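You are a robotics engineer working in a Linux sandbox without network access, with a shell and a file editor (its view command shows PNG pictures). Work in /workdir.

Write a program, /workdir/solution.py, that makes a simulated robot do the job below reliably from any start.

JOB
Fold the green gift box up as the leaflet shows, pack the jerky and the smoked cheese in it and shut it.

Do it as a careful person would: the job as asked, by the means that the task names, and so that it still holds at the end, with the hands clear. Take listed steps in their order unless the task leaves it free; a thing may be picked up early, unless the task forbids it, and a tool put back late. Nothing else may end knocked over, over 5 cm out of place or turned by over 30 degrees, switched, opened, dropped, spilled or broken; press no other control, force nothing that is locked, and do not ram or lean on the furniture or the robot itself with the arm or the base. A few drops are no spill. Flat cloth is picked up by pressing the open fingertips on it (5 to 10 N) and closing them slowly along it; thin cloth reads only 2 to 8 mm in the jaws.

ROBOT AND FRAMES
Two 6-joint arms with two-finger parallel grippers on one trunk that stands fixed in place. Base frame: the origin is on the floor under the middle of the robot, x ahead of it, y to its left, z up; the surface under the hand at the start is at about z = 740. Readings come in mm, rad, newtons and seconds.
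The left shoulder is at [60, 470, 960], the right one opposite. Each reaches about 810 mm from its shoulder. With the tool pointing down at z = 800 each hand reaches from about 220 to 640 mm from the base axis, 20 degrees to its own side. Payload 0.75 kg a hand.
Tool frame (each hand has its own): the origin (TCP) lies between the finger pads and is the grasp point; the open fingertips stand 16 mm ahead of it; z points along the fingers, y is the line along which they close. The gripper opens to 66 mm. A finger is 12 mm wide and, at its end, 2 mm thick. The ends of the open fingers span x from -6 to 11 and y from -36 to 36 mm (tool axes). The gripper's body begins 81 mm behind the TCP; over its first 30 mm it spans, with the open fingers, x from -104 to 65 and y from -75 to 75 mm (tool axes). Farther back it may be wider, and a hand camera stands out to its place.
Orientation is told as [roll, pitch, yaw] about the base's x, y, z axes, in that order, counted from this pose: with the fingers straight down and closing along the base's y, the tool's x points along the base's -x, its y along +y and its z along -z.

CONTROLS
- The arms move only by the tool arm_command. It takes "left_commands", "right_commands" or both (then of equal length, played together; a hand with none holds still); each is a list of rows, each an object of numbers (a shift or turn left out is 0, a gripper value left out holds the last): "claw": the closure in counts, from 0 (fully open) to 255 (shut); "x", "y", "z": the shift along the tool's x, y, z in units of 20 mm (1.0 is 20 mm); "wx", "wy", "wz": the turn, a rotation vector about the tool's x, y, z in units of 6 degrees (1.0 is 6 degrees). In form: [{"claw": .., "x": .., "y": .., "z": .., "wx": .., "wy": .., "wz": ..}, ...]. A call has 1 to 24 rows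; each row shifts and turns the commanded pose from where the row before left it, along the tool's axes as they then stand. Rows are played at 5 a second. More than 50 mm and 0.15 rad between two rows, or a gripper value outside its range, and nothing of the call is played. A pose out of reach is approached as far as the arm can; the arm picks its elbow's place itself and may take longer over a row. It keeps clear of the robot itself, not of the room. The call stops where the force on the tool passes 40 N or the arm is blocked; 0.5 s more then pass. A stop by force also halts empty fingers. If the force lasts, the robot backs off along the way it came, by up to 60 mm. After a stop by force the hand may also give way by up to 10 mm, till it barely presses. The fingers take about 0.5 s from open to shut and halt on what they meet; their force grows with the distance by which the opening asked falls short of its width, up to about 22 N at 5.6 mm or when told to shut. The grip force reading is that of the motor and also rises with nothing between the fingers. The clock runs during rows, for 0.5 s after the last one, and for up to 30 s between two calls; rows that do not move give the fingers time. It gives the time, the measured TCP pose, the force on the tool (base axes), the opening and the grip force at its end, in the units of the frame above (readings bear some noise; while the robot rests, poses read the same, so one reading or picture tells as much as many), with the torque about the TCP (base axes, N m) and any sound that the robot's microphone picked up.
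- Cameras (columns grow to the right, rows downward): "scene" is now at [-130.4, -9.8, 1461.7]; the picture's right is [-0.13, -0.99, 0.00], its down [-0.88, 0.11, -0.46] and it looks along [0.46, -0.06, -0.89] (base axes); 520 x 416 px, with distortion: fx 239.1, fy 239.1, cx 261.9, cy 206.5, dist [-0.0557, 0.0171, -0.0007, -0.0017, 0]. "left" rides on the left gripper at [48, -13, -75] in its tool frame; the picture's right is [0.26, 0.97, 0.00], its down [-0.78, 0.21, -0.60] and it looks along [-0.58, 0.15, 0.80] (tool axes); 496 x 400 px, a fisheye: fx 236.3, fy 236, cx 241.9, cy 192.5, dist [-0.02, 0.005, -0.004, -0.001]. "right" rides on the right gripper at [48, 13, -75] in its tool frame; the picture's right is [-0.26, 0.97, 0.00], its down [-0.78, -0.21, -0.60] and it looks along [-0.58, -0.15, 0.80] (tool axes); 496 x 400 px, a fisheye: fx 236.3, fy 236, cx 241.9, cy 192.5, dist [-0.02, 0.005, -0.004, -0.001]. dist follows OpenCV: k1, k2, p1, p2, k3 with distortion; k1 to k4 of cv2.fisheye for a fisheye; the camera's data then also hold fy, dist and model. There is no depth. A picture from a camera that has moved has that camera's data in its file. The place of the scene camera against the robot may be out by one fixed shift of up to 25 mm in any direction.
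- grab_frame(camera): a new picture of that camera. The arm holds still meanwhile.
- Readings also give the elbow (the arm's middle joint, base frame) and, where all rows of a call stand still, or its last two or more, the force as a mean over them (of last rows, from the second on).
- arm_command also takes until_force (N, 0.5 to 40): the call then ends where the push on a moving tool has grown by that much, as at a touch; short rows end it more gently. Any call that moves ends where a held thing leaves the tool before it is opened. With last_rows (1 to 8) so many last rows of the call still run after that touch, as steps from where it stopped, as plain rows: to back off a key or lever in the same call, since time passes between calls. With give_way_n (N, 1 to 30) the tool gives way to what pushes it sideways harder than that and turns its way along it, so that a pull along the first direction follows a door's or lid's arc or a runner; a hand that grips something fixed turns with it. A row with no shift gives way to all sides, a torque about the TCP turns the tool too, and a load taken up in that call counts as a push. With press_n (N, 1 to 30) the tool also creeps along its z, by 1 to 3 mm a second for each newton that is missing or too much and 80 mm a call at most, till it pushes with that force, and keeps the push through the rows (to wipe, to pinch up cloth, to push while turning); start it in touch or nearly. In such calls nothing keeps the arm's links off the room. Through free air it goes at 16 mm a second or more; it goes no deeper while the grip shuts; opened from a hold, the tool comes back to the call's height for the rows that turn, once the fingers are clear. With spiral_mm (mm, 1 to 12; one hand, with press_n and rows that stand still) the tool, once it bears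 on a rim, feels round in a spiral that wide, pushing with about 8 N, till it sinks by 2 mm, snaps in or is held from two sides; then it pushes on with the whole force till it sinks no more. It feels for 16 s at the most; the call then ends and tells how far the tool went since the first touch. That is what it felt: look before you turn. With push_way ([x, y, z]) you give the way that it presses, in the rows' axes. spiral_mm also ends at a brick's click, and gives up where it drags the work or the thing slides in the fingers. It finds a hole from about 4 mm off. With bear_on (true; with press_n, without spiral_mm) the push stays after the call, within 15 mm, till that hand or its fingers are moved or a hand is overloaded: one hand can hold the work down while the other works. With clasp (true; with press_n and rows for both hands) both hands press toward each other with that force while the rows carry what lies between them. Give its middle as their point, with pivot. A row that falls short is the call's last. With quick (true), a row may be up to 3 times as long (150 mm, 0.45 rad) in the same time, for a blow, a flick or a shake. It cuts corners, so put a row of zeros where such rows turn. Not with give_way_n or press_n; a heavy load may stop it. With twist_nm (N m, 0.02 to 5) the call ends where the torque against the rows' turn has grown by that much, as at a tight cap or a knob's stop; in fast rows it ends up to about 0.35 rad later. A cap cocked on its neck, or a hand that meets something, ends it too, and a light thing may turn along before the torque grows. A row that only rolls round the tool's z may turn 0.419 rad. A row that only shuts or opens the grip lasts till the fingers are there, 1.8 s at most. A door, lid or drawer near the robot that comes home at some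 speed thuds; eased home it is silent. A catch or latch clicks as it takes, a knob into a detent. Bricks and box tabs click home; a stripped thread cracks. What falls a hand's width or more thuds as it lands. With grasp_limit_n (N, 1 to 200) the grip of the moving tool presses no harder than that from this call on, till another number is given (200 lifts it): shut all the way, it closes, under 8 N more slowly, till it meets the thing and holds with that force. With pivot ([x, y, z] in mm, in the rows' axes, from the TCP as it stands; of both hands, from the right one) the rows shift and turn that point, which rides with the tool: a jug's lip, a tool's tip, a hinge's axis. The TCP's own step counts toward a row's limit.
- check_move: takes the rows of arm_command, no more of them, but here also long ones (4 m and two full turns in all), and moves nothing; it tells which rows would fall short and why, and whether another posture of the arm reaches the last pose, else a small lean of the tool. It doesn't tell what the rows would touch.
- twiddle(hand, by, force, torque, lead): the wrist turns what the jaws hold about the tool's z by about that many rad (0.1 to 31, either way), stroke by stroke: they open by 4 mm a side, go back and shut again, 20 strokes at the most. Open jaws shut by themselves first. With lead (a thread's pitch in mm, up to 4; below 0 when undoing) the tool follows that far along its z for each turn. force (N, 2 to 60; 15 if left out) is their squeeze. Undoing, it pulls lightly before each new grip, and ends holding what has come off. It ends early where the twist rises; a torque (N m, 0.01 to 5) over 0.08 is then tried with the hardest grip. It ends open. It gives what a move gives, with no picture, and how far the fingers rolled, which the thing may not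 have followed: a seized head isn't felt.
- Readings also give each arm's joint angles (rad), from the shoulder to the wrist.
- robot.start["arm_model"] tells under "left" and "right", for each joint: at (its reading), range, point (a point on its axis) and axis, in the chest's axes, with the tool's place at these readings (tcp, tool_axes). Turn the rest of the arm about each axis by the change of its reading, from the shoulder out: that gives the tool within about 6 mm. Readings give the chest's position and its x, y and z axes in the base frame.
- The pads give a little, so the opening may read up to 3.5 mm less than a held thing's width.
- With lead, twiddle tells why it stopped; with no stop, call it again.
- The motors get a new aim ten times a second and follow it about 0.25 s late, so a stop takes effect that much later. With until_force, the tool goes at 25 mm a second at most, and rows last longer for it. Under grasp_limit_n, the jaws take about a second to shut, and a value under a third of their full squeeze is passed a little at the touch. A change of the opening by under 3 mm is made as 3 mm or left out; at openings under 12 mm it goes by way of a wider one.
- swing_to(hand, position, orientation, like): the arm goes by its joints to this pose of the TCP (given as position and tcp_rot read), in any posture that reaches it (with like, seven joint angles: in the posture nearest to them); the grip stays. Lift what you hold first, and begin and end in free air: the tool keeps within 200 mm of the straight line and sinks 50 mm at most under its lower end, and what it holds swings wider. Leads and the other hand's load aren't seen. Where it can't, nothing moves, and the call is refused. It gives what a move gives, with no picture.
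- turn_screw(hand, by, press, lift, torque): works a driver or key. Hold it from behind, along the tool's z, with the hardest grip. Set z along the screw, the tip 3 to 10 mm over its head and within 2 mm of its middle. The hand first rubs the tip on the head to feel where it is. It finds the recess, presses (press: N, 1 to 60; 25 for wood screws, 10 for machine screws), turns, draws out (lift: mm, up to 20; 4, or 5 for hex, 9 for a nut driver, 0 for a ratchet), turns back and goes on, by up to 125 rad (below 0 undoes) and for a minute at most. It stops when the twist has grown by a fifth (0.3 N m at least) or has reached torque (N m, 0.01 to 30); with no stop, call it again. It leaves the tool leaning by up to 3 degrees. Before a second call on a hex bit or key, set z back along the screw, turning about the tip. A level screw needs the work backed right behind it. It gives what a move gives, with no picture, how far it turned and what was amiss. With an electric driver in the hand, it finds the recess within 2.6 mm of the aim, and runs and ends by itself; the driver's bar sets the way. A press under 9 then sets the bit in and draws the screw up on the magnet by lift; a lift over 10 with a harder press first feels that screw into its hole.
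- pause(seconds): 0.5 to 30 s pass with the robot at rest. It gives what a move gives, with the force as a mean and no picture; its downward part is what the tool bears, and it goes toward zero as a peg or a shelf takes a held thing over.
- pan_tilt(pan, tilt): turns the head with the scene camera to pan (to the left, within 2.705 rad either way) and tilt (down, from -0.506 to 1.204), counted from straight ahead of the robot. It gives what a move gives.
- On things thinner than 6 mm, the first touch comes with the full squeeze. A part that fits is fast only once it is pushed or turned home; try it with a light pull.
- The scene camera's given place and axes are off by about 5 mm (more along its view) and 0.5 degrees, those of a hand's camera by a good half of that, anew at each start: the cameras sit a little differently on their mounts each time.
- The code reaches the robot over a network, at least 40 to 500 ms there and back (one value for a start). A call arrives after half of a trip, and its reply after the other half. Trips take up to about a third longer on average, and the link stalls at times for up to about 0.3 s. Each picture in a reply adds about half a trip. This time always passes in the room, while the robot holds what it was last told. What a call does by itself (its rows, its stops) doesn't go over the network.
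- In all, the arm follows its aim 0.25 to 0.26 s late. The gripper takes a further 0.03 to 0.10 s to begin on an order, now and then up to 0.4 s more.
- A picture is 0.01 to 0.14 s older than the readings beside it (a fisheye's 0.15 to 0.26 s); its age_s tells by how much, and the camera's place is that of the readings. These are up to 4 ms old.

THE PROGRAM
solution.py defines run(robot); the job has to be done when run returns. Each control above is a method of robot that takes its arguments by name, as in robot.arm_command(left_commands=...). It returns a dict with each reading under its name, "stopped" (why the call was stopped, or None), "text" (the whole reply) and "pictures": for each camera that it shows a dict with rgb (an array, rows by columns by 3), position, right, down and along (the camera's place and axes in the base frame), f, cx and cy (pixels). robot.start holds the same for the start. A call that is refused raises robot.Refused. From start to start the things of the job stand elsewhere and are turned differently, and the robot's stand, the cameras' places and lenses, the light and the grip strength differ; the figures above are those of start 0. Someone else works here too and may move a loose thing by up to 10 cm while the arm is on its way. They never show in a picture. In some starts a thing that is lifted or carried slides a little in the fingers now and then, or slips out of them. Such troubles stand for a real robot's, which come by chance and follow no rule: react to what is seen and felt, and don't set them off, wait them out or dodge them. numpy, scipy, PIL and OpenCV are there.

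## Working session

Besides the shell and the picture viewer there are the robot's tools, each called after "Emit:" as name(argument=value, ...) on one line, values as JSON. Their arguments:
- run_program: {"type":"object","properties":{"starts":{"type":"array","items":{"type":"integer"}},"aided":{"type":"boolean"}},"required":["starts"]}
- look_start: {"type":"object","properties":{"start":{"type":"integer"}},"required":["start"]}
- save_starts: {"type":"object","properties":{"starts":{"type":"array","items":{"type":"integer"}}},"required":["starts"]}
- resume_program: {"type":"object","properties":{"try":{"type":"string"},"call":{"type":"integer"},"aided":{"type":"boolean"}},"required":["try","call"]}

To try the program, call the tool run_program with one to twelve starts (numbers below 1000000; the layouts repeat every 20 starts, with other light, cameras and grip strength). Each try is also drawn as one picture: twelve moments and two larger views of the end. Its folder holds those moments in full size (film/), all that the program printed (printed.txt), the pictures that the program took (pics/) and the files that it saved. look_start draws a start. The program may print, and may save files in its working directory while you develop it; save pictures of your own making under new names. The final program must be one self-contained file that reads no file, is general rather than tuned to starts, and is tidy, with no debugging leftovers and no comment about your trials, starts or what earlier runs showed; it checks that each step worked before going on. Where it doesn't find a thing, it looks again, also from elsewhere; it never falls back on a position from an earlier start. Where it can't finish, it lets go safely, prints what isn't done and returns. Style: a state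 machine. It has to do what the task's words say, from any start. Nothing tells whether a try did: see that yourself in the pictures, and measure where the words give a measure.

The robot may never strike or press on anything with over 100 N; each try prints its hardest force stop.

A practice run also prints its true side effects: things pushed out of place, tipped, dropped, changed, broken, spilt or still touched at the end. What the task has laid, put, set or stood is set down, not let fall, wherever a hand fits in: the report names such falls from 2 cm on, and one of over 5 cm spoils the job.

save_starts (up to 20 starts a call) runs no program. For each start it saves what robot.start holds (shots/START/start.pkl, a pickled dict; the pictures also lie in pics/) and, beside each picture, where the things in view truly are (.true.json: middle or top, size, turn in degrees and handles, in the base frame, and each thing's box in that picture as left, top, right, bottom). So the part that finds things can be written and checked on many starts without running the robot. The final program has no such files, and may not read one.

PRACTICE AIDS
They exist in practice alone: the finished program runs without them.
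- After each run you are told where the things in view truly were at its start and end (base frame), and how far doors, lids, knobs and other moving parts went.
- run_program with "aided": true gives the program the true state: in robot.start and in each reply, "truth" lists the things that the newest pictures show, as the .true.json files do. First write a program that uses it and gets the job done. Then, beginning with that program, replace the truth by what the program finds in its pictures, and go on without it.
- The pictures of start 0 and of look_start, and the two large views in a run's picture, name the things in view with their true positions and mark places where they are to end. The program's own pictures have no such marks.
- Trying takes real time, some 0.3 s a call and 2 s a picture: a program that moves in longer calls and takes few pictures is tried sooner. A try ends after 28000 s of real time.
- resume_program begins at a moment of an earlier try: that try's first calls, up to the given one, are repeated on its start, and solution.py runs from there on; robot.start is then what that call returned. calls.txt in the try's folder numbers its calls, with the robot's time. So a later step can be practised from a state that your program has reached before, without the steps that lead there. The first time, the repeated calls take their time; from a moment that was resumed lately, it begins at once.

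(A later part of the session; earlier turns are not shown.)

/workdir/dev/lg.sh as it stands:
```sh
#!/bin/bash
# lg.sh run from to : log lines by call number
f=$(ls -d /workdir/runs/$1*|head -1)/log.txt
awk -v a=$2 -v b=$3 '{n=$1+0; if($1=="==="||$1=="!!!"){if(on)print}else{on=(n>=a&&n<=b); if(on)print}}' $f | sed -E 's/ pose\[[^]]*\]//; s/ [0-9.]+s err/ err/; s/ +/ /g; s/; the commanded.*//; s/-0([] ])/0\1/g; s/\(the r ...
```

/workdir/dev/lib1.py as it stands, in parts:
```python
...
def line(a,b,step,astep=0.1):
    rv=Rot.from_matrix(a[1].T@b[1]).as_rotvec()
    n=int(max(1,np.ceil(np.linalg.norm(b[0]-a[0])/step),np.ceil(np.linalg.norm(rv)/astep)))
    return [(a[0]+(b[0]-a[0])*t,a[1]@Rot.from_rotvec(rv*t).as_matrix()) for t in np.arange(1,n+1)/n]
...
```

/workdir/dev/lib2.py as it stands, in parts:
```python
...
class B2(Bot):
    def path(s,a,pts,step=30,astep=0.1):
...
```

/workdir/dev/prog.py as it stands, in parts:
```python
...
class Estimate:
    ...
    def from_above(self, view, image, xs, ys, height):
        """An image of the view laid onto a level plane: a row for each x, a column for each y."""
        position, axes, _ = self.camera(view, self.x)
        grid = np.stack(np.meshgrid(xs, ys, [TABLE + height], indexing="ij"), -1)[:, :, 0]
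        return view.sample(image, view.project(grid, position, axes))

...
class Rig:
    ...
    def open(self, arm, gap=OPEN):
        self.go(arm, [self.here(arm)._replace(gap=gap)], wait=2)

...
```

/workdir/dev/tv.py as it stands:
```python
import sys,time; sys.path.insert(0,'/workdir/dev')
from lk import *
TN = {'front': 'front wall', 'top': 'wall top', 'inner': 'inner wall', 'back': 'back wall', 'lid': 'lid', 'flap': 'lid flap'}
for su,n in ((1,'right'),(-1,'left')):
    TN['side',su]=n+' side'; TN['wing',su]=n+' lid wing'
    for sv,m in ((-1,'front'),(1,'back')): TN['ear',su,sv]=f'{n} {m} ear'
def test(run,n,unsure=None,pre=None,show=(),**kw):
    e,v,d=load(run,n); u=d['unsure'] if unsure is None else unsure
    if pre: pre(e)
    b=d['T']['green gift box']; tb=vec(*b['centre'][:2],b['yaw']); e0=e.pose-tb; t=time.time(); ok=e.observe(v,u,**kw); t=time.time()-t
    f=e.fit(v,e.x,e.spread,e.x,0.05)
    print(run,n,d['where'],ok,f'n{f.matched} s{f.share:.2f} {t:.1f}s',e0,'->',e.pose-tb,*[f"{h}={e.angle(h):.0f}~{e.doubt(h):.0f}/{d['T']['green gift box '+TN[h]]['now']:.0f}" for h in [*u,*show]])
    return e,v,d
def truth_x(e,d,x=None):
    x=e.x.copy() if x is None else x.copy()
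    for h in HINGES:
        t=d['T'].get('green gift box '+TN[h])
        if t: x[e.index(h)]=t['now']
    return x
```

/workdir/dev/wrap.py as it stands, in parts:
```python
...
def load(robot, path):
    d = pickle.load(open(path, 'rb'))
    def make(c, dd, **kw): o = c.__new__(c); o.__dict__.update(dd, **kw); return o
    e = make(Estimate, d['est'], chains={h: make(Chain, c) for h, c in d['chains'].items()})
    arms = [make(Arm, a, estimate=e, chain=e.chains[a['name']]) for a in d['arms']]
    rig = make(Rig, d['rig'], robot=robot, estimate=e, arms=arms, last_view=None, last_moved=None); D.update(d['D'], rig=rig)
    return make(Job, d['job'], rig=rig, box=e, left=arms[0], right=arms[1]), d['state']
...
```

View /workdir/v.png

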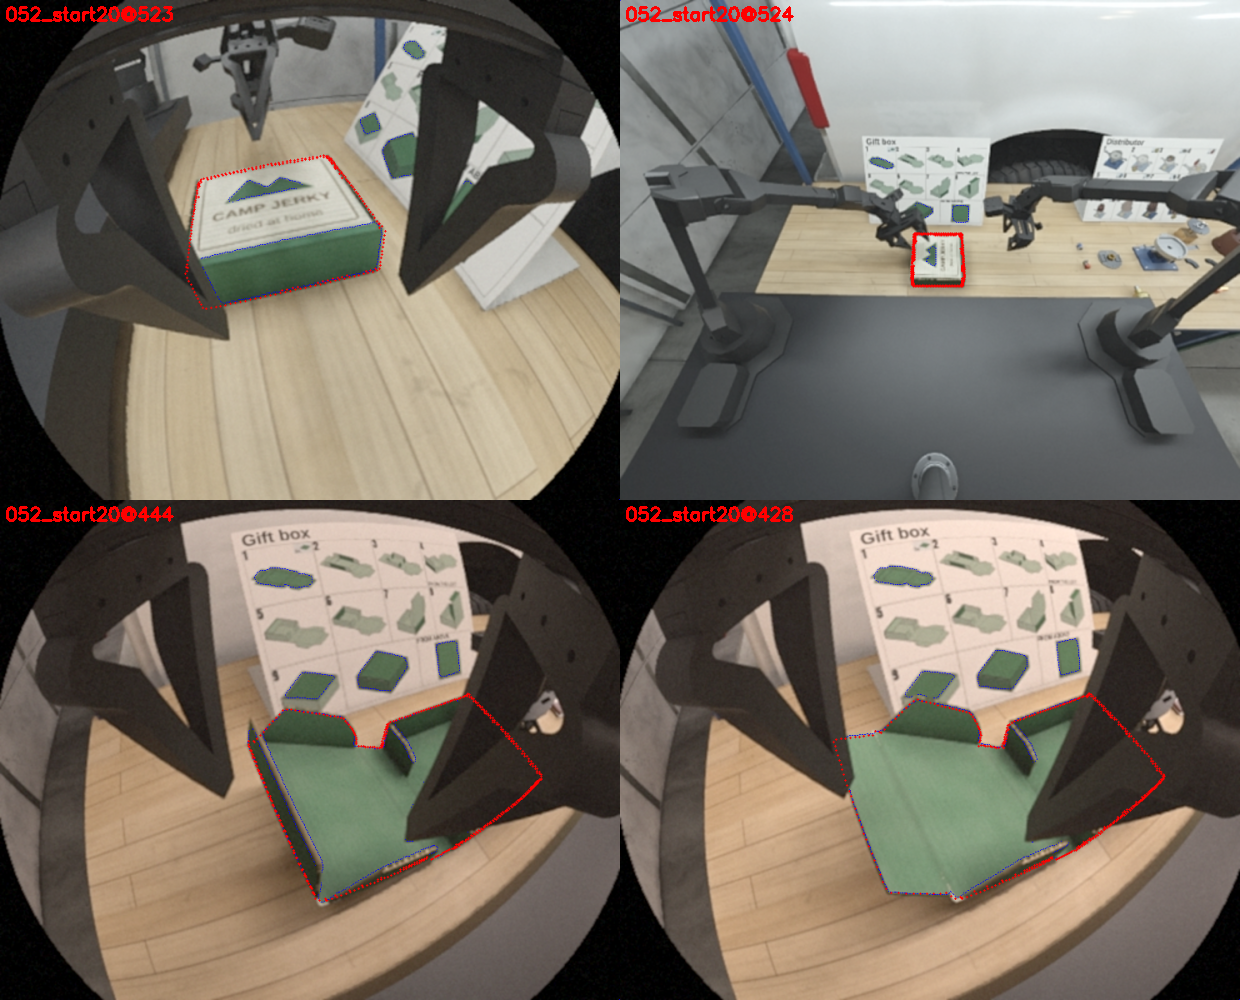

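```bash
cd /workdir; dev/lg.sh 052_start23 340 351 200 ; dev/lg.sh 052_start23 365 372 200;  echo; dev/lg.sh 052_start28 325 379 200; grep "LOOK right" runs/052_start21/log.txt | sed -n 9,10p | cut -c1-150;  grep "get_under\|roll_front\|latch_front" runs/052_start21/log.txt | cut -c1-170
```

```text
340 LOOK left True n202 s0.88 err[8. 4. 1.2] F=2~3/0 I=13~7/8 RFe=82~2/85
341 hold_floor:1231 l[1 22 106] e[1 0 16] F[1 1 4] o0 box[-8 -4 2 -1 0]
342 hold_floor:1232 l[1 20 35] e[1 -2 18] F[-2 3 3] o0 box[-8 -4 2 -1 0]
343 hold_floor:1232 l[3 18 24] e[3 -4 21] F[1 0 3] o0 box[-8 -4 2 -1 0]
344 hold_floor:1232 l[-5 31 4] e[-5 9 1] F[1 -1 7] o0 box[-8 -4 1 -1 0]
345 look:931 r[-42 -242 108] e[-2 -2 -2] F[6 4 -4] o66 box[-8 -4 1 -1 0]
347 LOOK right True n290 s0.92 err[5.8 5.4 0.5] I=10~3/8 RFe=82~2/85
348 get_under_inner_wall:1248 r[-1 -201 60] e[-1 -5 1] F[-4 -3 4] o53 box[-6 -5 1 0 0]
349 get_under_inner_wall:1249 r[1 -194 11] e[1 -1 1] F[-8 -9 13] o25 box[-6 -5 1 0 0]
350 get_under_inner_wall:1250 r[4 -191 11] e[4 -50 -43] F[2 1 0] o26 box[-6 -5 1 0 0] stopped in row 4 (right hand): the force on the tool passed its limit at 40 N 
!!! TROUBLE the move was stopped: stopped in row 4 (right hand): the force on the tool passed its limit at 40 N 
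351 draw_back:914 r[4 -187 15] e[0 4 4] F[-1 1 3] o37 box[-6 -5 1 0 0]
365 hold_floor:1232 l[-1 20 4] e[-1 -2 1] F[-3 4 7] o0 box[-7 -4 1 -1 0]
366 hold_floor:1232 l[0 20 4] e[0 -2 1] F[-2 -1 18] o0 box[-6 -5 1 -1 0]
367 look:931 r[-40 -239 111] e[0 1 1] F[1 -1 5] o66 box[-6 -4 1 -1 0]
369 LOOK right True n286 s0.93 err[5.1 4.8 0.5] I=10~3/8 RFe=82~1/85
370 get_under_inner_wall:1248 r[-2 -195 58] e[-2 0 -1] F[-5 -3 4] o53 box[-5 -5 1 -1 0]
371 get_under_inner_wall:1249 r[2 -194 11] e[2 -1 1] F[-6 -9 13] o26 box[-5 -5 1 -1 0]
372 get_under_inner_wall:1250 r[5 -187 11] e[5 -47 -44] F[5 5 -4] o25 box[-5 -5 1 -1 0] stopped in row 4 (right hand): the force on the tool passed its limit at 40 N 
!!! TROUBLE the move was stopped: stopped in row 4 (right hand): the force on the tool passed its limit at 40 N 

325 LOOK left True n219 s0.93 err[9.4 3.4 0.1] F=-0~3/0 I=12~6/12 LFe=85~3/80
326 hold_floor:1231 l[0 23 85] e[0 1 -5] F[1 0 2] o6 box[-9 -3 2 0 0]
327 hold_floor:1232 l[1 22 12] e[1 0 -5] F[-5 5 5] o0 box[-9 -3 2 0 0]
328 hold_floor:1232 l[3 19 4] e[3 -3 1] F[-5 7 9] o0 box[-7 -5 1 0 0] RBe=86
329 hold_floor:1232 l[3 18 3] e[3 -4 0] F[-2 0 23] o0 box[-7 -6 1 0 0]
330 look:931 r[-42 -239 109] e[-2 1 -1] F[7 5 -3] o66 box[-7 -6 1 0 0]
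332 LOOK right True n290 s0.96 err[7.9 3.9 0.1] I=11~2/12 RBe=91~3/86 LFe=85~3/80
333 get_under_inner_wall:1248 r[-4 -195 61] e[-4 1 2] F[-6 -2 3] o26 box[-8 -4 1 0 0]
334 get_under_inner_wall:1249 r[0 -194 11] e[0 -1 1] F[-7 -6 8] o26 box[-8 -4 1 0 0]
335 get_under_inner_wall:1250 r[1 -143 53] e[1 -2 -2] F[-1 -4 -7] o26 box[-8 -4 1 0 0] F=20 T=8 I=30
336 get_under_inner_wall:1252 r[1 -152 44] e[1 -2 -2] F[1 1 2] o2 box[-8 -3 1 0 0] F=24 T=3 I=20
337 crease_front:1273 r[1 -159 17] e[1 -2 0] F[-7 -8 18] o2 box[-8 -3 1 0 0] F=0 I=38
338 crease_front:1274 r[2 -139 25] e[2 -1 2] F[-5 -8 16] o2 box[-8 -3 1 0 0] I=96
340 crease_front:1276 r[2 -100 82] e[2 -1 -2] F[-6 -15 -2] o2 box[-8 -3 1 0 0] F=70 T=-1 I=28 RFe=87 Ls=83 LFe=86
342 crease_front:1282 r[2 -131 61] e[2 1 -1] F[10 13 -5] o2 box[-8 -3 1 0 0] F=36 I=52 RFe=83 LFe=80
343 crease_front:1283 r[2 -132 61] e[2 0 -1] F[-2 -1 0] o27 box[-8 -3 1 0 0]
344 crease_front:1284 r[0 -134 101] e[0 -2 -1] F[0 1 -5] o27 box[-8 -3 1 0 0]
=== roll_front () call 344 t=684
345 roll_front:1300 r[62 -161 49] e[-2 2 0] F[-5 -2 4] o46 box[-8 -3 1 0 0]
346 roll_front:1301 r[62 -68 53] e[-2 1 -2] F[-6 -8 4] o43 box[-8 -3 1 0 0] F=90 T=6 I=82 Rs=86 RFe=90 LFe=90
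347 roll_front:1305 r[63 -69 39] e[-1 6 17] F[-12 -16 20] o28 box[-8 -3 1 0 0] T=20 I=112
348 roll_front:1307 r[63 -73 38] e[-1 5 18] F[-7 -7 21] o21 box[-8 -3 1 0 0] T=29 I=118
!!! TROUBLE the front wall reads 21 mm between the fingers
349 draw_back:914 r[61 -72 24] e[-3 7 4] F[2 2 4] o33 box[-8 -3 1 0 0] I=121 Ls=86
350 draw_back:916 r[71 -79 78] e[-2 0 -1] F[-12 -14 0] o52 box[-8 -3 1 0 0] F=50 T=11 I=68 RFe=84 LFe=84
351 let_go:903 box[-8 -3 1 0 0]
352 rest:923 r[438 -42 108] e[-1 -2 -8] F[1 0 0] o52 box[364 39 1 0 0]
353 draw_back:911 l[375 64 4] e[3 -2 1] F[-2 2 3] o0 box[364 39 1 0 0]
354 draw_back:911 l[372 67 40] e[1 1 -3] F[6 -5 -5] o0 box[364 40 2 0 0]
355 let_go:903 box[364 40 2 0 0]
356 rest:923 l[368 70 108] e[1 0 -2] F[-2 2 -5] o0 box[364 40 2 0 0]
357 rest:924 l[288 418 218] e[-2 -2 -2] F[6 -2 2] o66 box[364 40 2 0 0]
=== roll_front () call 357 t=709
=== crease_front () call 357 t=709
358 look:931 l[-50 89 147] e[0 -1 -3] F[-4 5 0] o66 box[-8 -2 2 0 0]
360 LOOK left True n210 s0.94 err[6.1 5.2 0.1] F=45~4/50 T=21~6/11 I=63~6/68 Rs=91~0/86 RBe=91~3/85
361 hold_floor:1231 l[-1 23 89] e[-1 1 -1] F[2 -1 3] o10 box[-6 -5 2 0 0]
362 hold_floor:1232 l[-1 21 16] e[-1 -1 -1] F[-4 4 4] o0 box[-6 -5 2 0 0]
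363 hold_floor:1232 l[-1 20 4] e[-1 -2 1] F[-3 4 6] o0 box[-6 -5 1 0 0]
364 hold_floor:1232 l[-1 20 3] e[-1 -2 0] F[0 0 21] o0 box[-6 -5 1 0 0]
=== roll_front () call 364 t=723
!!! TROUBLE the right hand cannot reach [ 434. -136. 837.]
365 draw_back:911 l[-1 20 4] e[-1 -2 1] F[-1 0 2] o0 box[-6 -5 2 0 0]
366 draw_back:911 l[-3 22 41] e[-3 0 -2] F[5 -6 -6] o0 box[-6 -5 2 0 0]
367 let_go:903 box[-6 -5 2 0 0]
368 rest:923 l[364 73 108] e[0 1 -2] F[0 2 -6] o0 box[364 40 2 0 0]
369 rest:924 l[290 418 218] e[0 -2 -2] F[5 -3 0] o66 box[364 40 2 0 0]
370 draw_back:914 r[69 -86 113] e[0 0 -3] F[-1 -1 1] o64 box[-6 -5 2 0 0]
371 let_go:903 box[-6 -5 2 0 0]
372 rest:924 r[307 -322 200] e[-3 -2 0] F[5 5 1] o64 box[364 40 2 0 0]
=== roll_front () call 372 t=737
=== crease_front () call 372 t=737
373 look:931 l[-53 90 148] e[-3 0 -2] F[-5 7 -2] o66 box[-6 -5 2 0 0]
375 LOOK left True n210 s0.91 err[9.2 4.2 0.6] F=42~3/50 T=21~5/11 I=66~5/68 Rs=91~0/86 RBe=91~3/85
376 hold_floor:1231 l[-1 23 89] e[-1 1 -1] F[0 1 2] o15 box[-9 -4 2 -1 0]
377 hold_floor:1232 l[-1 22 18] e[-1 0 1] F[-3 4 4] o0 box[-9 -4 2 -1 0]
378 hold_floor:1232 l[-1 21 4] e[-1 -1 1] F[-5 6 6] o0 box[-9 -5 1 -1 0]
379 hold_floor:1232 l[0 20 3] e[0 -2 0] F[3 -4 19] o0 box[-9 -5 1 -1 0]
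=== END 379 750.2 F=50 T=11 I=68 B=0 Lid=0 Fl=0 Rs=86 Rw=0 RFe=84 RBe=85 Ls=86 Lw=0 LFe=84 LBe=89
 89 LOOK right True n234 s0.97 0.7s pose[341.  160.1   0.9] err[ 0.   2.1 -0.1]
188 LOOK right True n215 s0.94 0.7s pose[334.8 173.3   4.3] err[-0.2  2.3  0.3]
325 get_under_inner_wall:1248 r[-2 -198 60] e[-2 -2 1] F[-6 -4 4] o54 box[-1 -4 1 -1 0]
326 get_under_inner_wall:1249 r[0 -193 12] e[0 -1 2] F[-7 -7 9] o26 box[-1 -4 1 -1 0]
327 get_under_inner_wall:1250 r[-1 -143 53] e[-1 -3 -2] F[-2 -6 -6] o28 box[-1 -4 1 -1 0] F=16 T=10 I=33
328 get_under_inner_wall:1252 r[0 -154 42] e[0 -4 -3] F[-1 -2 4] o2 box[0 -4 1 -1 0] F=20 T=5 I=23
=== roll_front () call 336 t=682
337 roll_front:1300 r[62 -163 48] e[-2 0 -2] F[-7 -2 5] o46 box[0 -3 1 0 0]
338 roll_front:1301 r[62 -70 52] e[-2 -1 -2] F[-8 -8 5] o43 box[0 -3 1 0 0] F=87 T=7 I=85 RFe=89 LFe=89
339 roll_front:1305 r[61 -70 29] e[-3 5 6] F[-11 -14 14] o24 box[0 -3 1 0 0] T=30 I=120
340 roll_front:1307 r[61 -76 24] e[-3 3 4] F[-5 -7 11] o12 box[0 -3 1 0 0] F=90 T=48 I=123
=== latch_front () call 340 t=694
341 latch_front:1324 l[2 21 5] e[1 0 2] F[-1 1 3] o0 box[0 -3 2 0 0] T=58
342 latch_front:1324 l[2 24 83] e[0 3 -0] F[1 1 -6] o0 box[1 -3 2 0 0] I=120
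343 latch_front:1325 r[62 -77 23] e[-2 1 3] F[-3 -3 6] o8 box[1 -2 2 0 0]
344 latch_front:1326 l[-69 50 104] e[1 0 -1] F[2 -2 -5] o0 box[1 -2 1 0 0]
345 latch_front:1327 l[-72 -76 69] e[0 0 -1] F[-6 14 1] o0 box[1 -2 1 0 0]
346 latch_front:1328 l[-72 -75 60] e[0 1 -0] F[0 -2 3] o0 box[1 -2 2 0 0]
347 latch_front:1330 l[-72 -75 58] e[0 1 1] F[0 -3 22] o0 r[62 -76 22] e[-2 2 2] F[-8 -9 8] o9 box[1 -2 2 0 0] T=68 I=112 Ls=88
348 latch_front:1333 l[-72 -75 57] e[0 1 1] F[3 -7 28] o0 box[1 -2 2 0 0] T=80 I=100 heard: click, click
349 latch_front:1334 r[62 -77 15] e[-2 1 -5] F[-2 -1 2] o13 box[1 -2 2 0 0] T=83 I=97
350 latch_front:1335 r[62 -77 15] e[-2 1 -5] F[-10 -12 2] o9 box[2 -2 2 -1 0]
351 latch_front:1336 l[-72 -74 57] e[0 2 1] F[-6 13 5] o0 box[2 -2 1 -1 0] T=86
352 latch_front:1336 l[-71 -76 89] e[1 0 -2] F[0 -3 -5] o0 box[2 -2 1 -1 0]
353 latch_front:1337 l[-69 49 103] e[1 -1 -2] F[4 -10 -2] o0 box[2 -2 1 -1 0]
354 latch_front:1348 l[-49 120 154] e[1 0 -1] F[5 -9 -1] o0 box[2 -2 1 -1 0]
```

```bash
cd /workdir; awk '$1>=348' runs/052_start21/log.txt | grep -o "^ *[0-9]* [a-zA-Z_:0-9]* \|T=[0-9~/]*" | tr '\n' ' ' | sed -E 's/[0-9]+ [a-zA-Z_:0-9]+ +([0-9])/\1/g' | tr -s ' ' | cut -c1-100 >/dev/null; python3 - <<'E'
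import pickle,glob
for r in ('052_start20','052_start21','051_start0'):
    out=[]
    for f in sorted(glob.glob(f'/workdir/runs/{r}/look_*.pkl')):
        d=pickle.load(open(f,'rb')); t=d['T'].get('green gift box wall top')
        if t and t['now']>60 and 'green gift box wall top' in d['seen']: out.append(f"{f[-7:-4]}:{t['now']:.1f}")
    print(r,*out)
E
grep "===" runs/052_start21/log.txt | tail -13 | cut -c5-50 | tr '\n' ';'; echo; dev/lg.sh 052_start23 322 341 150; dev/lg.sh 052_start21 488 518 170
```

```text
052_start20 362:79.0 377:79.1 380:79.1 386:78.7 402:78.7 405:78.7 411:78.5 428:78.5 431:78.5 444:78.5 452:77.1 454:77.1 457:77.1 471:77.1 474:77.1 476:77.1 479:77.1 493:77.1 496:77.1 523:75.8 524:75.8 542:75.8 543:75.8 560:75.8 561:75.8 577:75.8 578:75.8
052_start21 360:83.9 375:83.9 378:83.9 394:83.8 397:83.8 414:83.8 417:83.8 423:83.4 436:83.4 444:81.9 446:81.9 449:81.9 463:81.9 466:81.9 468:81.9 471:81.9 485:81.9 488:81.9 517:80.6 518:80.6 536:80.6 537:80.6 553:80.6 554:80.6 570:80.6 571:80.6
051_start0 398:87.6 413:87.5 424:85.7 433:85.4 445:85.4 448:85.4 454:85.3 470:85.2 473:85.2 479:85.0 496:85.0 499:85.0 505:84.7 519:84.6 527:82.8 529:82.8 532:82.8 546:82.8 549:82.8 551:82.8 554:82.8 568:82.8 571:82.8 593:80.7 602:80.7 605:80.7 624:79.1 625:79.1 628:79.1 637:79.3 656:77.7
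latch_front () call 340 t=694;raise_back () call 356 t=723;fold_wing (-1,) call 375 t=764;fold_wing (1,) call 394 t=808;fold_flap () call 414 t=859;pack ('smoked cheese',) call 441 t=911;pack ('jerky',) call 463 t=950;shut_lid () call 485 t=991;press_lid () call 505 t=1037;press_lid () call 526 t=1073;press_lid () call 544 t=1104;press_lid () call 561 t=1133;END 578 1161.5 F=90 T=81 I=99 B=89 Lid=92 Fl=8;
322 fold_ear:1206 l[-42 79 99] e[2 1 17] F[-1 1 -5] o30 box[-1 -4 5 -2 0]
323 fold_ears:1221 r[65 -177 4] e[0 1 1] F[-4 -3 3] o1 box[-1 -4 5 -2 0]
324 fold_ears:1221 r[65 -178 51] e[0 0 -2] F[7 6 -5] o1 box[-2 -5 2 -2 0] T=3 I=8
325 fold_ears:1222 r[24 -269 88] e[-1 -1 -5] F[7 6 -3] o1 box[-2 -5 2 -2 0]
=== crease_front () call 325 t=597
326 look:931 l[-49 89 168] e[1 -1 18] F[-2 0 -5] o66 box[-2 -5 2 -2 0]
328 LOOK left True n212 s0.93 err[4.7 5.7 1.1] F=-2~2/-1 I=18~6/8 Ls=91~1/88
329 carry_by_side:1047 l[-81 42 113] e[-1 0 17] F[-3 6 1] o51 box[-5 -6 2 -1 0]
330 carry_by_side:1047 l[-86 30 100] e[0 0 17] F[-3 6 1] o51 box[-5 -6 2 -1 0]
331 carry_by_side:1048 l[-88 30 45] e[-1 0 17] F[1 -1 4] o51 box[-5 -6 2 -1 0]
332 carry_by_side:1049 l[-88 30 43] e[-1 0 15] F[2 -1 3] o2 box[-4 -6 2 -1 0]
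333 carry_by_side:1051 l[-89 33 47] e[-3 3 16] F[2 -3 -6] o2 box[-6 -3 4 -1 1]
334 carry_by_side:1054 l[-87 31 44] e[0 1 16] F[-3 8 2] o2 box[-5 -5 2 -1 0]
335 carry_by_side:1055 l[-86 30 43] e[0 0 15] F[-2 5 1] o50 box[-5 -5 2 -1 0] F=-0
336 carry_by_side:1056 l[-85 27 98] e[1 -3 15] F[2 1 -4] o50 box[-5 -5 2 -1 0]
337 look:931 l[-57 77 153] e[0 -1 16] F[5 -9 -2] o66 box[-5 -5 2 -1 0]
338 look:931 l[-49 90 167] e[1 0 17] F[4 -10 -1] o66 box[-5 -5 2 -1 0]
340 LOOK left True n202 s0.88 err[8. 4. 1.2] F=2~3/0 I=13~7/8 RFe=82~2/85
341 hold_floor:1231 l[1 22 106] e[1 0 16] F[1 1 4] o0 box[-8 -4 2 -1 0]
488 LOOK left True n175 s0.81 err[ 4. -0.5 -0. ] T=86~1/82 I=94~1/97 B=28~0/29 RBe=95~3/90
489 clamp_front:1357 r[9 -80 78] e[-1 -1 -2] F[-1 -2 2] o36 box[-4 1 1 0 0]
490 clamp_front:1358 r[9 -78 17] e[-1 1 -1] F[1 -1 3] o36 box[-4 1 1 0 0]
491 clamp_front:1359 r[9 -77 17] e[-1 1 -1] F[0 -1 4] o8 box[-4 -2 1 0 0]
492 clamp_front:1361 r[9 -77 17] e[-1 1 1] F[2 3 18] o8 box[-4 -2 1 0 0]
493 shut_lid:1653 l[-2 338 121] e[-2 2 0] F[3 0 4] o66 box[-4 -2 1 0 0]
494 shut_lid:1654 l[0 231 51] e[0 2 -1] F[-6 3 4] o66 box[-4 -2 1 0 0] B=36 Lid=-0
495 shut_lid:1655 l[-2 101 96] e[-2 0 0] F[-6 7 3] o66 box[-4 -2 1 0 0] B=90 Lid=5
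496 shut_lid:1657 r[2 -69 51] e[-8 6 0] F[1 1 3] o26 box[-6 2 1 0 0] Lid=9
497 shut_lid:1659 l[-4 74 83] e[-4 -4 0] F[-6 8 5] o66 box[-6 2 1 0 0] Lid=39
498 shut_lid:1660 l[-3 68 75] e[-3 -4 0] F[-6 6 5] o66 box[-6 2 1 0 0] Lid=50
499 shut_lid:1661 r[2 -124 74] e[2 1 -1] F[6 4 -6] o0 box[-6 2 1 0 0]
500 shut_lid:1662 l[-3 60 55] e[-3 -2 -2] F[-4 5 4] o66 box[-6 2 1 0 0] Lid=71
501 shut_lid:1663 r[0 -79 95] e[0 1 -1] F[-5 -4 4] o0 box[-6 2 1 0 0]
502 shut_lid:1664 l[-3 59 55] e[-3 -3 -2] F[-1 6 4] o66 r[-7 -56 87] e[-7 5 0] F[-6 -11 3] o0 box[-6 2 1 0 0] Fl=122
503 shut_lid:1666 l[-3 57 51] e[-3 -2 1] F[-4 11 10] o66 r[-11 -58 66] e[-11 10 3] F[3 0 3] o0 box[-6 0 1 -1 0] Lid=75
504 shut_lid:1668 l[-3 57 47] e[-3 -1 -3] F[-2 3 5] o66 r[1 -106 66] e[1 0 0] F[5 5 -7] o0 box[-6 0 1 -1 0] Lid=80 Fl=96
505 shut_lid:1669 l[-3 58 42] e[-3 0 -3] F[-5 5 6] o66 box[-6 0 1 -1 0] Lid=87 Fl=92
=== press_lid () call 505 t=1037
506 press_lid:1680 r[-2 -100 120] e[-2 0 0] F[-1 -2 -5] o0 box[-6 0 1 -1 0]
507 press_lid:1681 r[-2 -61 65] e[-2 -1 -5] F[0 1 5] o0 box[-6 0 1 -1 0]
508 press_lid:1682 l[-2 58 40] e[-2 0 -4] F[-5 4 1] o66 box[-6 0 1 -1 0]
509 press_lid:1682 l[-1 57 101] e[-1 0 -3] F[0 1 -6] o66 box[-6 -1 1 -1 0]
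510 press_lid:1685 r[-2 -63 57] e[-2 -3 -6] F[-2 -1 3] o0 box[-6 -1 1 -1 0] Lid=92 Fl=88
511 press_lid:1685 r[-2 -62 57] e[-2 -2 -5] F[0 0 4] o0 box[-6 -1 1 -1 0]
512 press_lid:1685 r[-2 -62 55] e[-2 -2 -5] F[0 2 5] o0 box[-6 -1 1 -1 0]
513 press_lid:1690 r[-3 -63 55] e[-3 -3 -5] F[-6 -4 1] o0 box[-6 -1 1 -1 0]
514 press_lid:1690 r[1 -60 108] e[1 0 -3] F[-2 -2 -6] o0 box[-6 -1 1 -1 0]
515 look:931 r[0 -200 128] e[0 0 -2] F[7 6 -2] o66 box[-6 -1 1 -1 0]
517 LOOK right False n59 s0.29 err[6. 1.5 1. ] T=86~1/81 I=94~1/99 Lid=90~8/92 Fl=92~2/88
518 LOOK scene False n104 s0.30 err[6. 1.5 1. ] T=86~1/81 I=94~1/99 Lid=90~8/92 Fl=92~2/88
!!! TROUBLE the box is not to be seen
```

```bash
cd /workdir; dev/lg.sh 052_start23 294 322 260 | cut -c1-250; grep -h -o "fell short.*\|short.*" runs/052*/log.txt | cut -c1-200 | sort | uniq -c | head
```

```text
294 fold_ear:1206 l[46 79 80] e[1 1 -2] F[-1 0 -6] o30 box[-1 -4 3 0 0]
295 fold_ears:1221 r[-42 -177 5] e[0 1 2] F[-3 -4 4] o0 box[-1 -4 3 0 0]
296 fold_ears:1221 r[-44 -181 48] e[-2 -3 -5] F[0 -1 -6] o1 box[-2 -6 2 0 0] T=3 I=8
297 fold_ears:1222 r[-2 -269 91] e[0 -1 -2] F[6 6 -4] o1 box[-2 -6 2 0 0]
=== fold_ears (-1,) call 297 t=536
298 look:931 l[-50 90 149] e[0 0 -1] F[7 -5 -1] o66 box[-2 -6 2 0 0]
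300 LOOK left True n198 s0.86 err[3.4 4.9 0.8] I=12~1/8 LFe=-18~8/-34 LBe=-37~1/-33
301 fold_ears:1215 r[65 -179 49] e[0 -1 -4] F[-8 -8 2] o1 box[-3 -5 2 -1 0]
302 fold_ears:1216 r[64 -179 14] e[-1 -1 -3] F[-5 -5 4] o1 box[-3 -5 2 -1 0]
303 fold_ears:1216 r[65 -177 5] e[0 1 2] F[-3 -4 7] o1 box[-3 -4 3 -1 0] T=0 I=3
304 fold_ears:1216 r[65 -177 4] e[0 1 1] F[3 2 18] o0 box[-3 -4 3 -1 0]
305 fold_ear:1197 l[-97 -107 75] e[0 3 -2] F[-4 9 1] o52 box[-3 -4 3 -1 0]
306 fold_ear:1198 l[-96 -107 47] e[1 3 15] F[2 -2 4] o52 box[-3 -4 3 -1 0] left hand out of reach, approached as far as the arm can: row 2 (row 2: the arm would meet the robot's body; short by 17.0 mm and 0.0 rad)
307 fold_ear:1199 l[-97 -107 46] e[0 4 14] F[-1 3 2] o2 box[-3 -4 3 -1 1] LFe=-19
308 fold_ear:1201 l[-59 -72 47] e[-6 -3 15] F[2 -10 -5] o2 box[-4 -5 4 -1 0] LFe=104
309 fold_ear:1201 l[-71 -50 49] e[-1 -2 17] F[6 -9 -5] o2 box[1 -3 6 -2 0] Ls=89 LFe=153
311 fold_ear:1204 l[-55 -76 47] e[-3 2 15] F[-7 11 2] o2 box[1 -3 5 -2 1] LFe=91
312 fold_ear:1205 l[-54 -79 47] e[-1 -1 15] F[-3 7 0] o30 box[1 -3 4 -2 0] LFe=88
313 fold_ear:1206 l[-53 -80 93] e[-1 -1 16] F[0 1 -5] o30 box[1 -3 4 -2 0]
314 fold_ear:1197 l[-100 118 98] e[1 0 16] F[5 -5 -1] o52 box[1 -3 4 -2 0]
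315 fold_ear:1198 l[-99 118 54] e[2 0 17] F[1 -1 3] o52 box[1 -3 4 -2 0]
316 fold_ear:1199 l[-100 119 52] e[1 1 15] F[2 -2 -1] o2 box[0 -3 5 -2 0] LBe=-22
317 fold_ear:1201 l[-44 69 54] e[2 0 17] F[-5 5 1] o2 box[-2 -4 5 -1 0] LBe=102
318 fold_ear:1201 l[-75 37 53] e[1 0 16] F[5 -8 -5] o2 box[-1 -4 6 -2 0] LBe=164
320 fold_ear:1204 l[-43 79 54] e[1 0 17] F[6 -6 -3] o2 box[-1 -4 5 -2 0] LBe=89
321 fold_ear:1205 l[-45 79 54] e[0 1 17] F[4 -6 -5] o30 box[-1 -4 5 -2 0]
322 fold_ear:1206 l[-42 79 99] e[2 1 17] F[-1 1 -5] o30 box[-1 -4 5 -2 0]
      1 short by 17.0 mm and 0.0 rad)
```

```bash
cd /workdir; python3 - <<'E'
import json,glob,pickle
for s in range(20):
    for f in glob.glob(f'/workdir/shots/{s}/pics/*scene*.true.json'):
        for t in json.load(open(f))['things']:
            if 'gift box leaflet' in t['name']: print(s,t['centre'],t.get('size'),t['yaw'],t.get('tilt'),end=' | ')
print()
for r in sorted(glob.glob('/workdir/runs/05*_start*')):
    f=sorted(glob.glob(r+'/state_*.pkl'),key=lambda f:int(f.split('_')[-1][:-4]))[-1]; print(r[-11:],pickle.load(open(f,'rb'))['job']['leaflet'],end='; ')
E
grep -n "scene\|=== lay_out" runs/052_start23/log.txt | head -4 | cut -c1-80; ls runs/052_start23/look_0[4-7]*
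```

```text
5 [695.0, 254.0, 873.0] [420.0, 193.0, 265.0] -96.0 0 | 9 [654.0, 34.0, 873.0] [420.0, 193.0, 265.0] -93.0 0 | 
050_start10 606.0; /050_start3 504.0; /050_start9 575.64; /051_start0 513.0; /051_start1 528.0; 051_start11 588.0; /051_start8 639.0; 052_start20 513.0; 052_start21 528.0; 052_start23 504.0; 052_start28 639.0; 6:  5 LOOK scene True n241 s0.94 6.0s pose[353.5  43.7  -7.1] err[19.5 25.7  0.9
46:=== lay_out () call 56 t=110
75: 92 LOOK scene True n213 s0.95 0.5s pose[320.4 162.1  -1.3] err[2.4 4.1 0.7]
78: 94 PACK scene smoked cheese 0.59 [ 452. -238.  171.] err[14.  2.] -2
runs/052_start23/look_040.pkl
runs/052_start23/look_043.pkl
runs/052_start23/look_048.pkl
runs/052_start23/look_054.pkl
runs/052_start23/look_057.pkl
runs/052_start23/look_060.pkl
runs/052_start23/look_067.pkl
runs/052_start23/look_078.pkl
```

```bash
cd /workdir; cat > /tmp/a.py <<'E'
import sys; sys.path.insert(0,'/workdir/dev')
from tv import *
ims=[]
for r,n in (('052_start20',523),('052_start21',517)):
    e,v,d=load(r,n); p=e.pose; print(p)
    xs=np.arange(-110,110,.5)+p[0]; ys=np.arange(-110,110,.5)+p[1]
    im=np.stack([e.from_above(v,d['pic']['rgb'][...,c],xs,ys,53) for c in (2,1,0)],-1).astype(np.uint8).copy()
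    for k in range(-100,101,20):
        cv2.line(im,(220+2*k,0),(220+2*k,8),(0,0,255)); cv2.line(im,(0,220+2*k),(8,220+2*k),(0,0,255))
    cv2.rectangle(im,(220-146,220-163),(220+160,220+163),(255,0,0),1)
    ims.append(im)
cv2.imwrite('v.png',cv2.resize(np.hstack(ims),None,fx=1.5,fy=1.5))
E
python3 /tmp/a.py
```

```text
[341.4  -4.   -0.1]
[356.   -6.5  -0. ]
```

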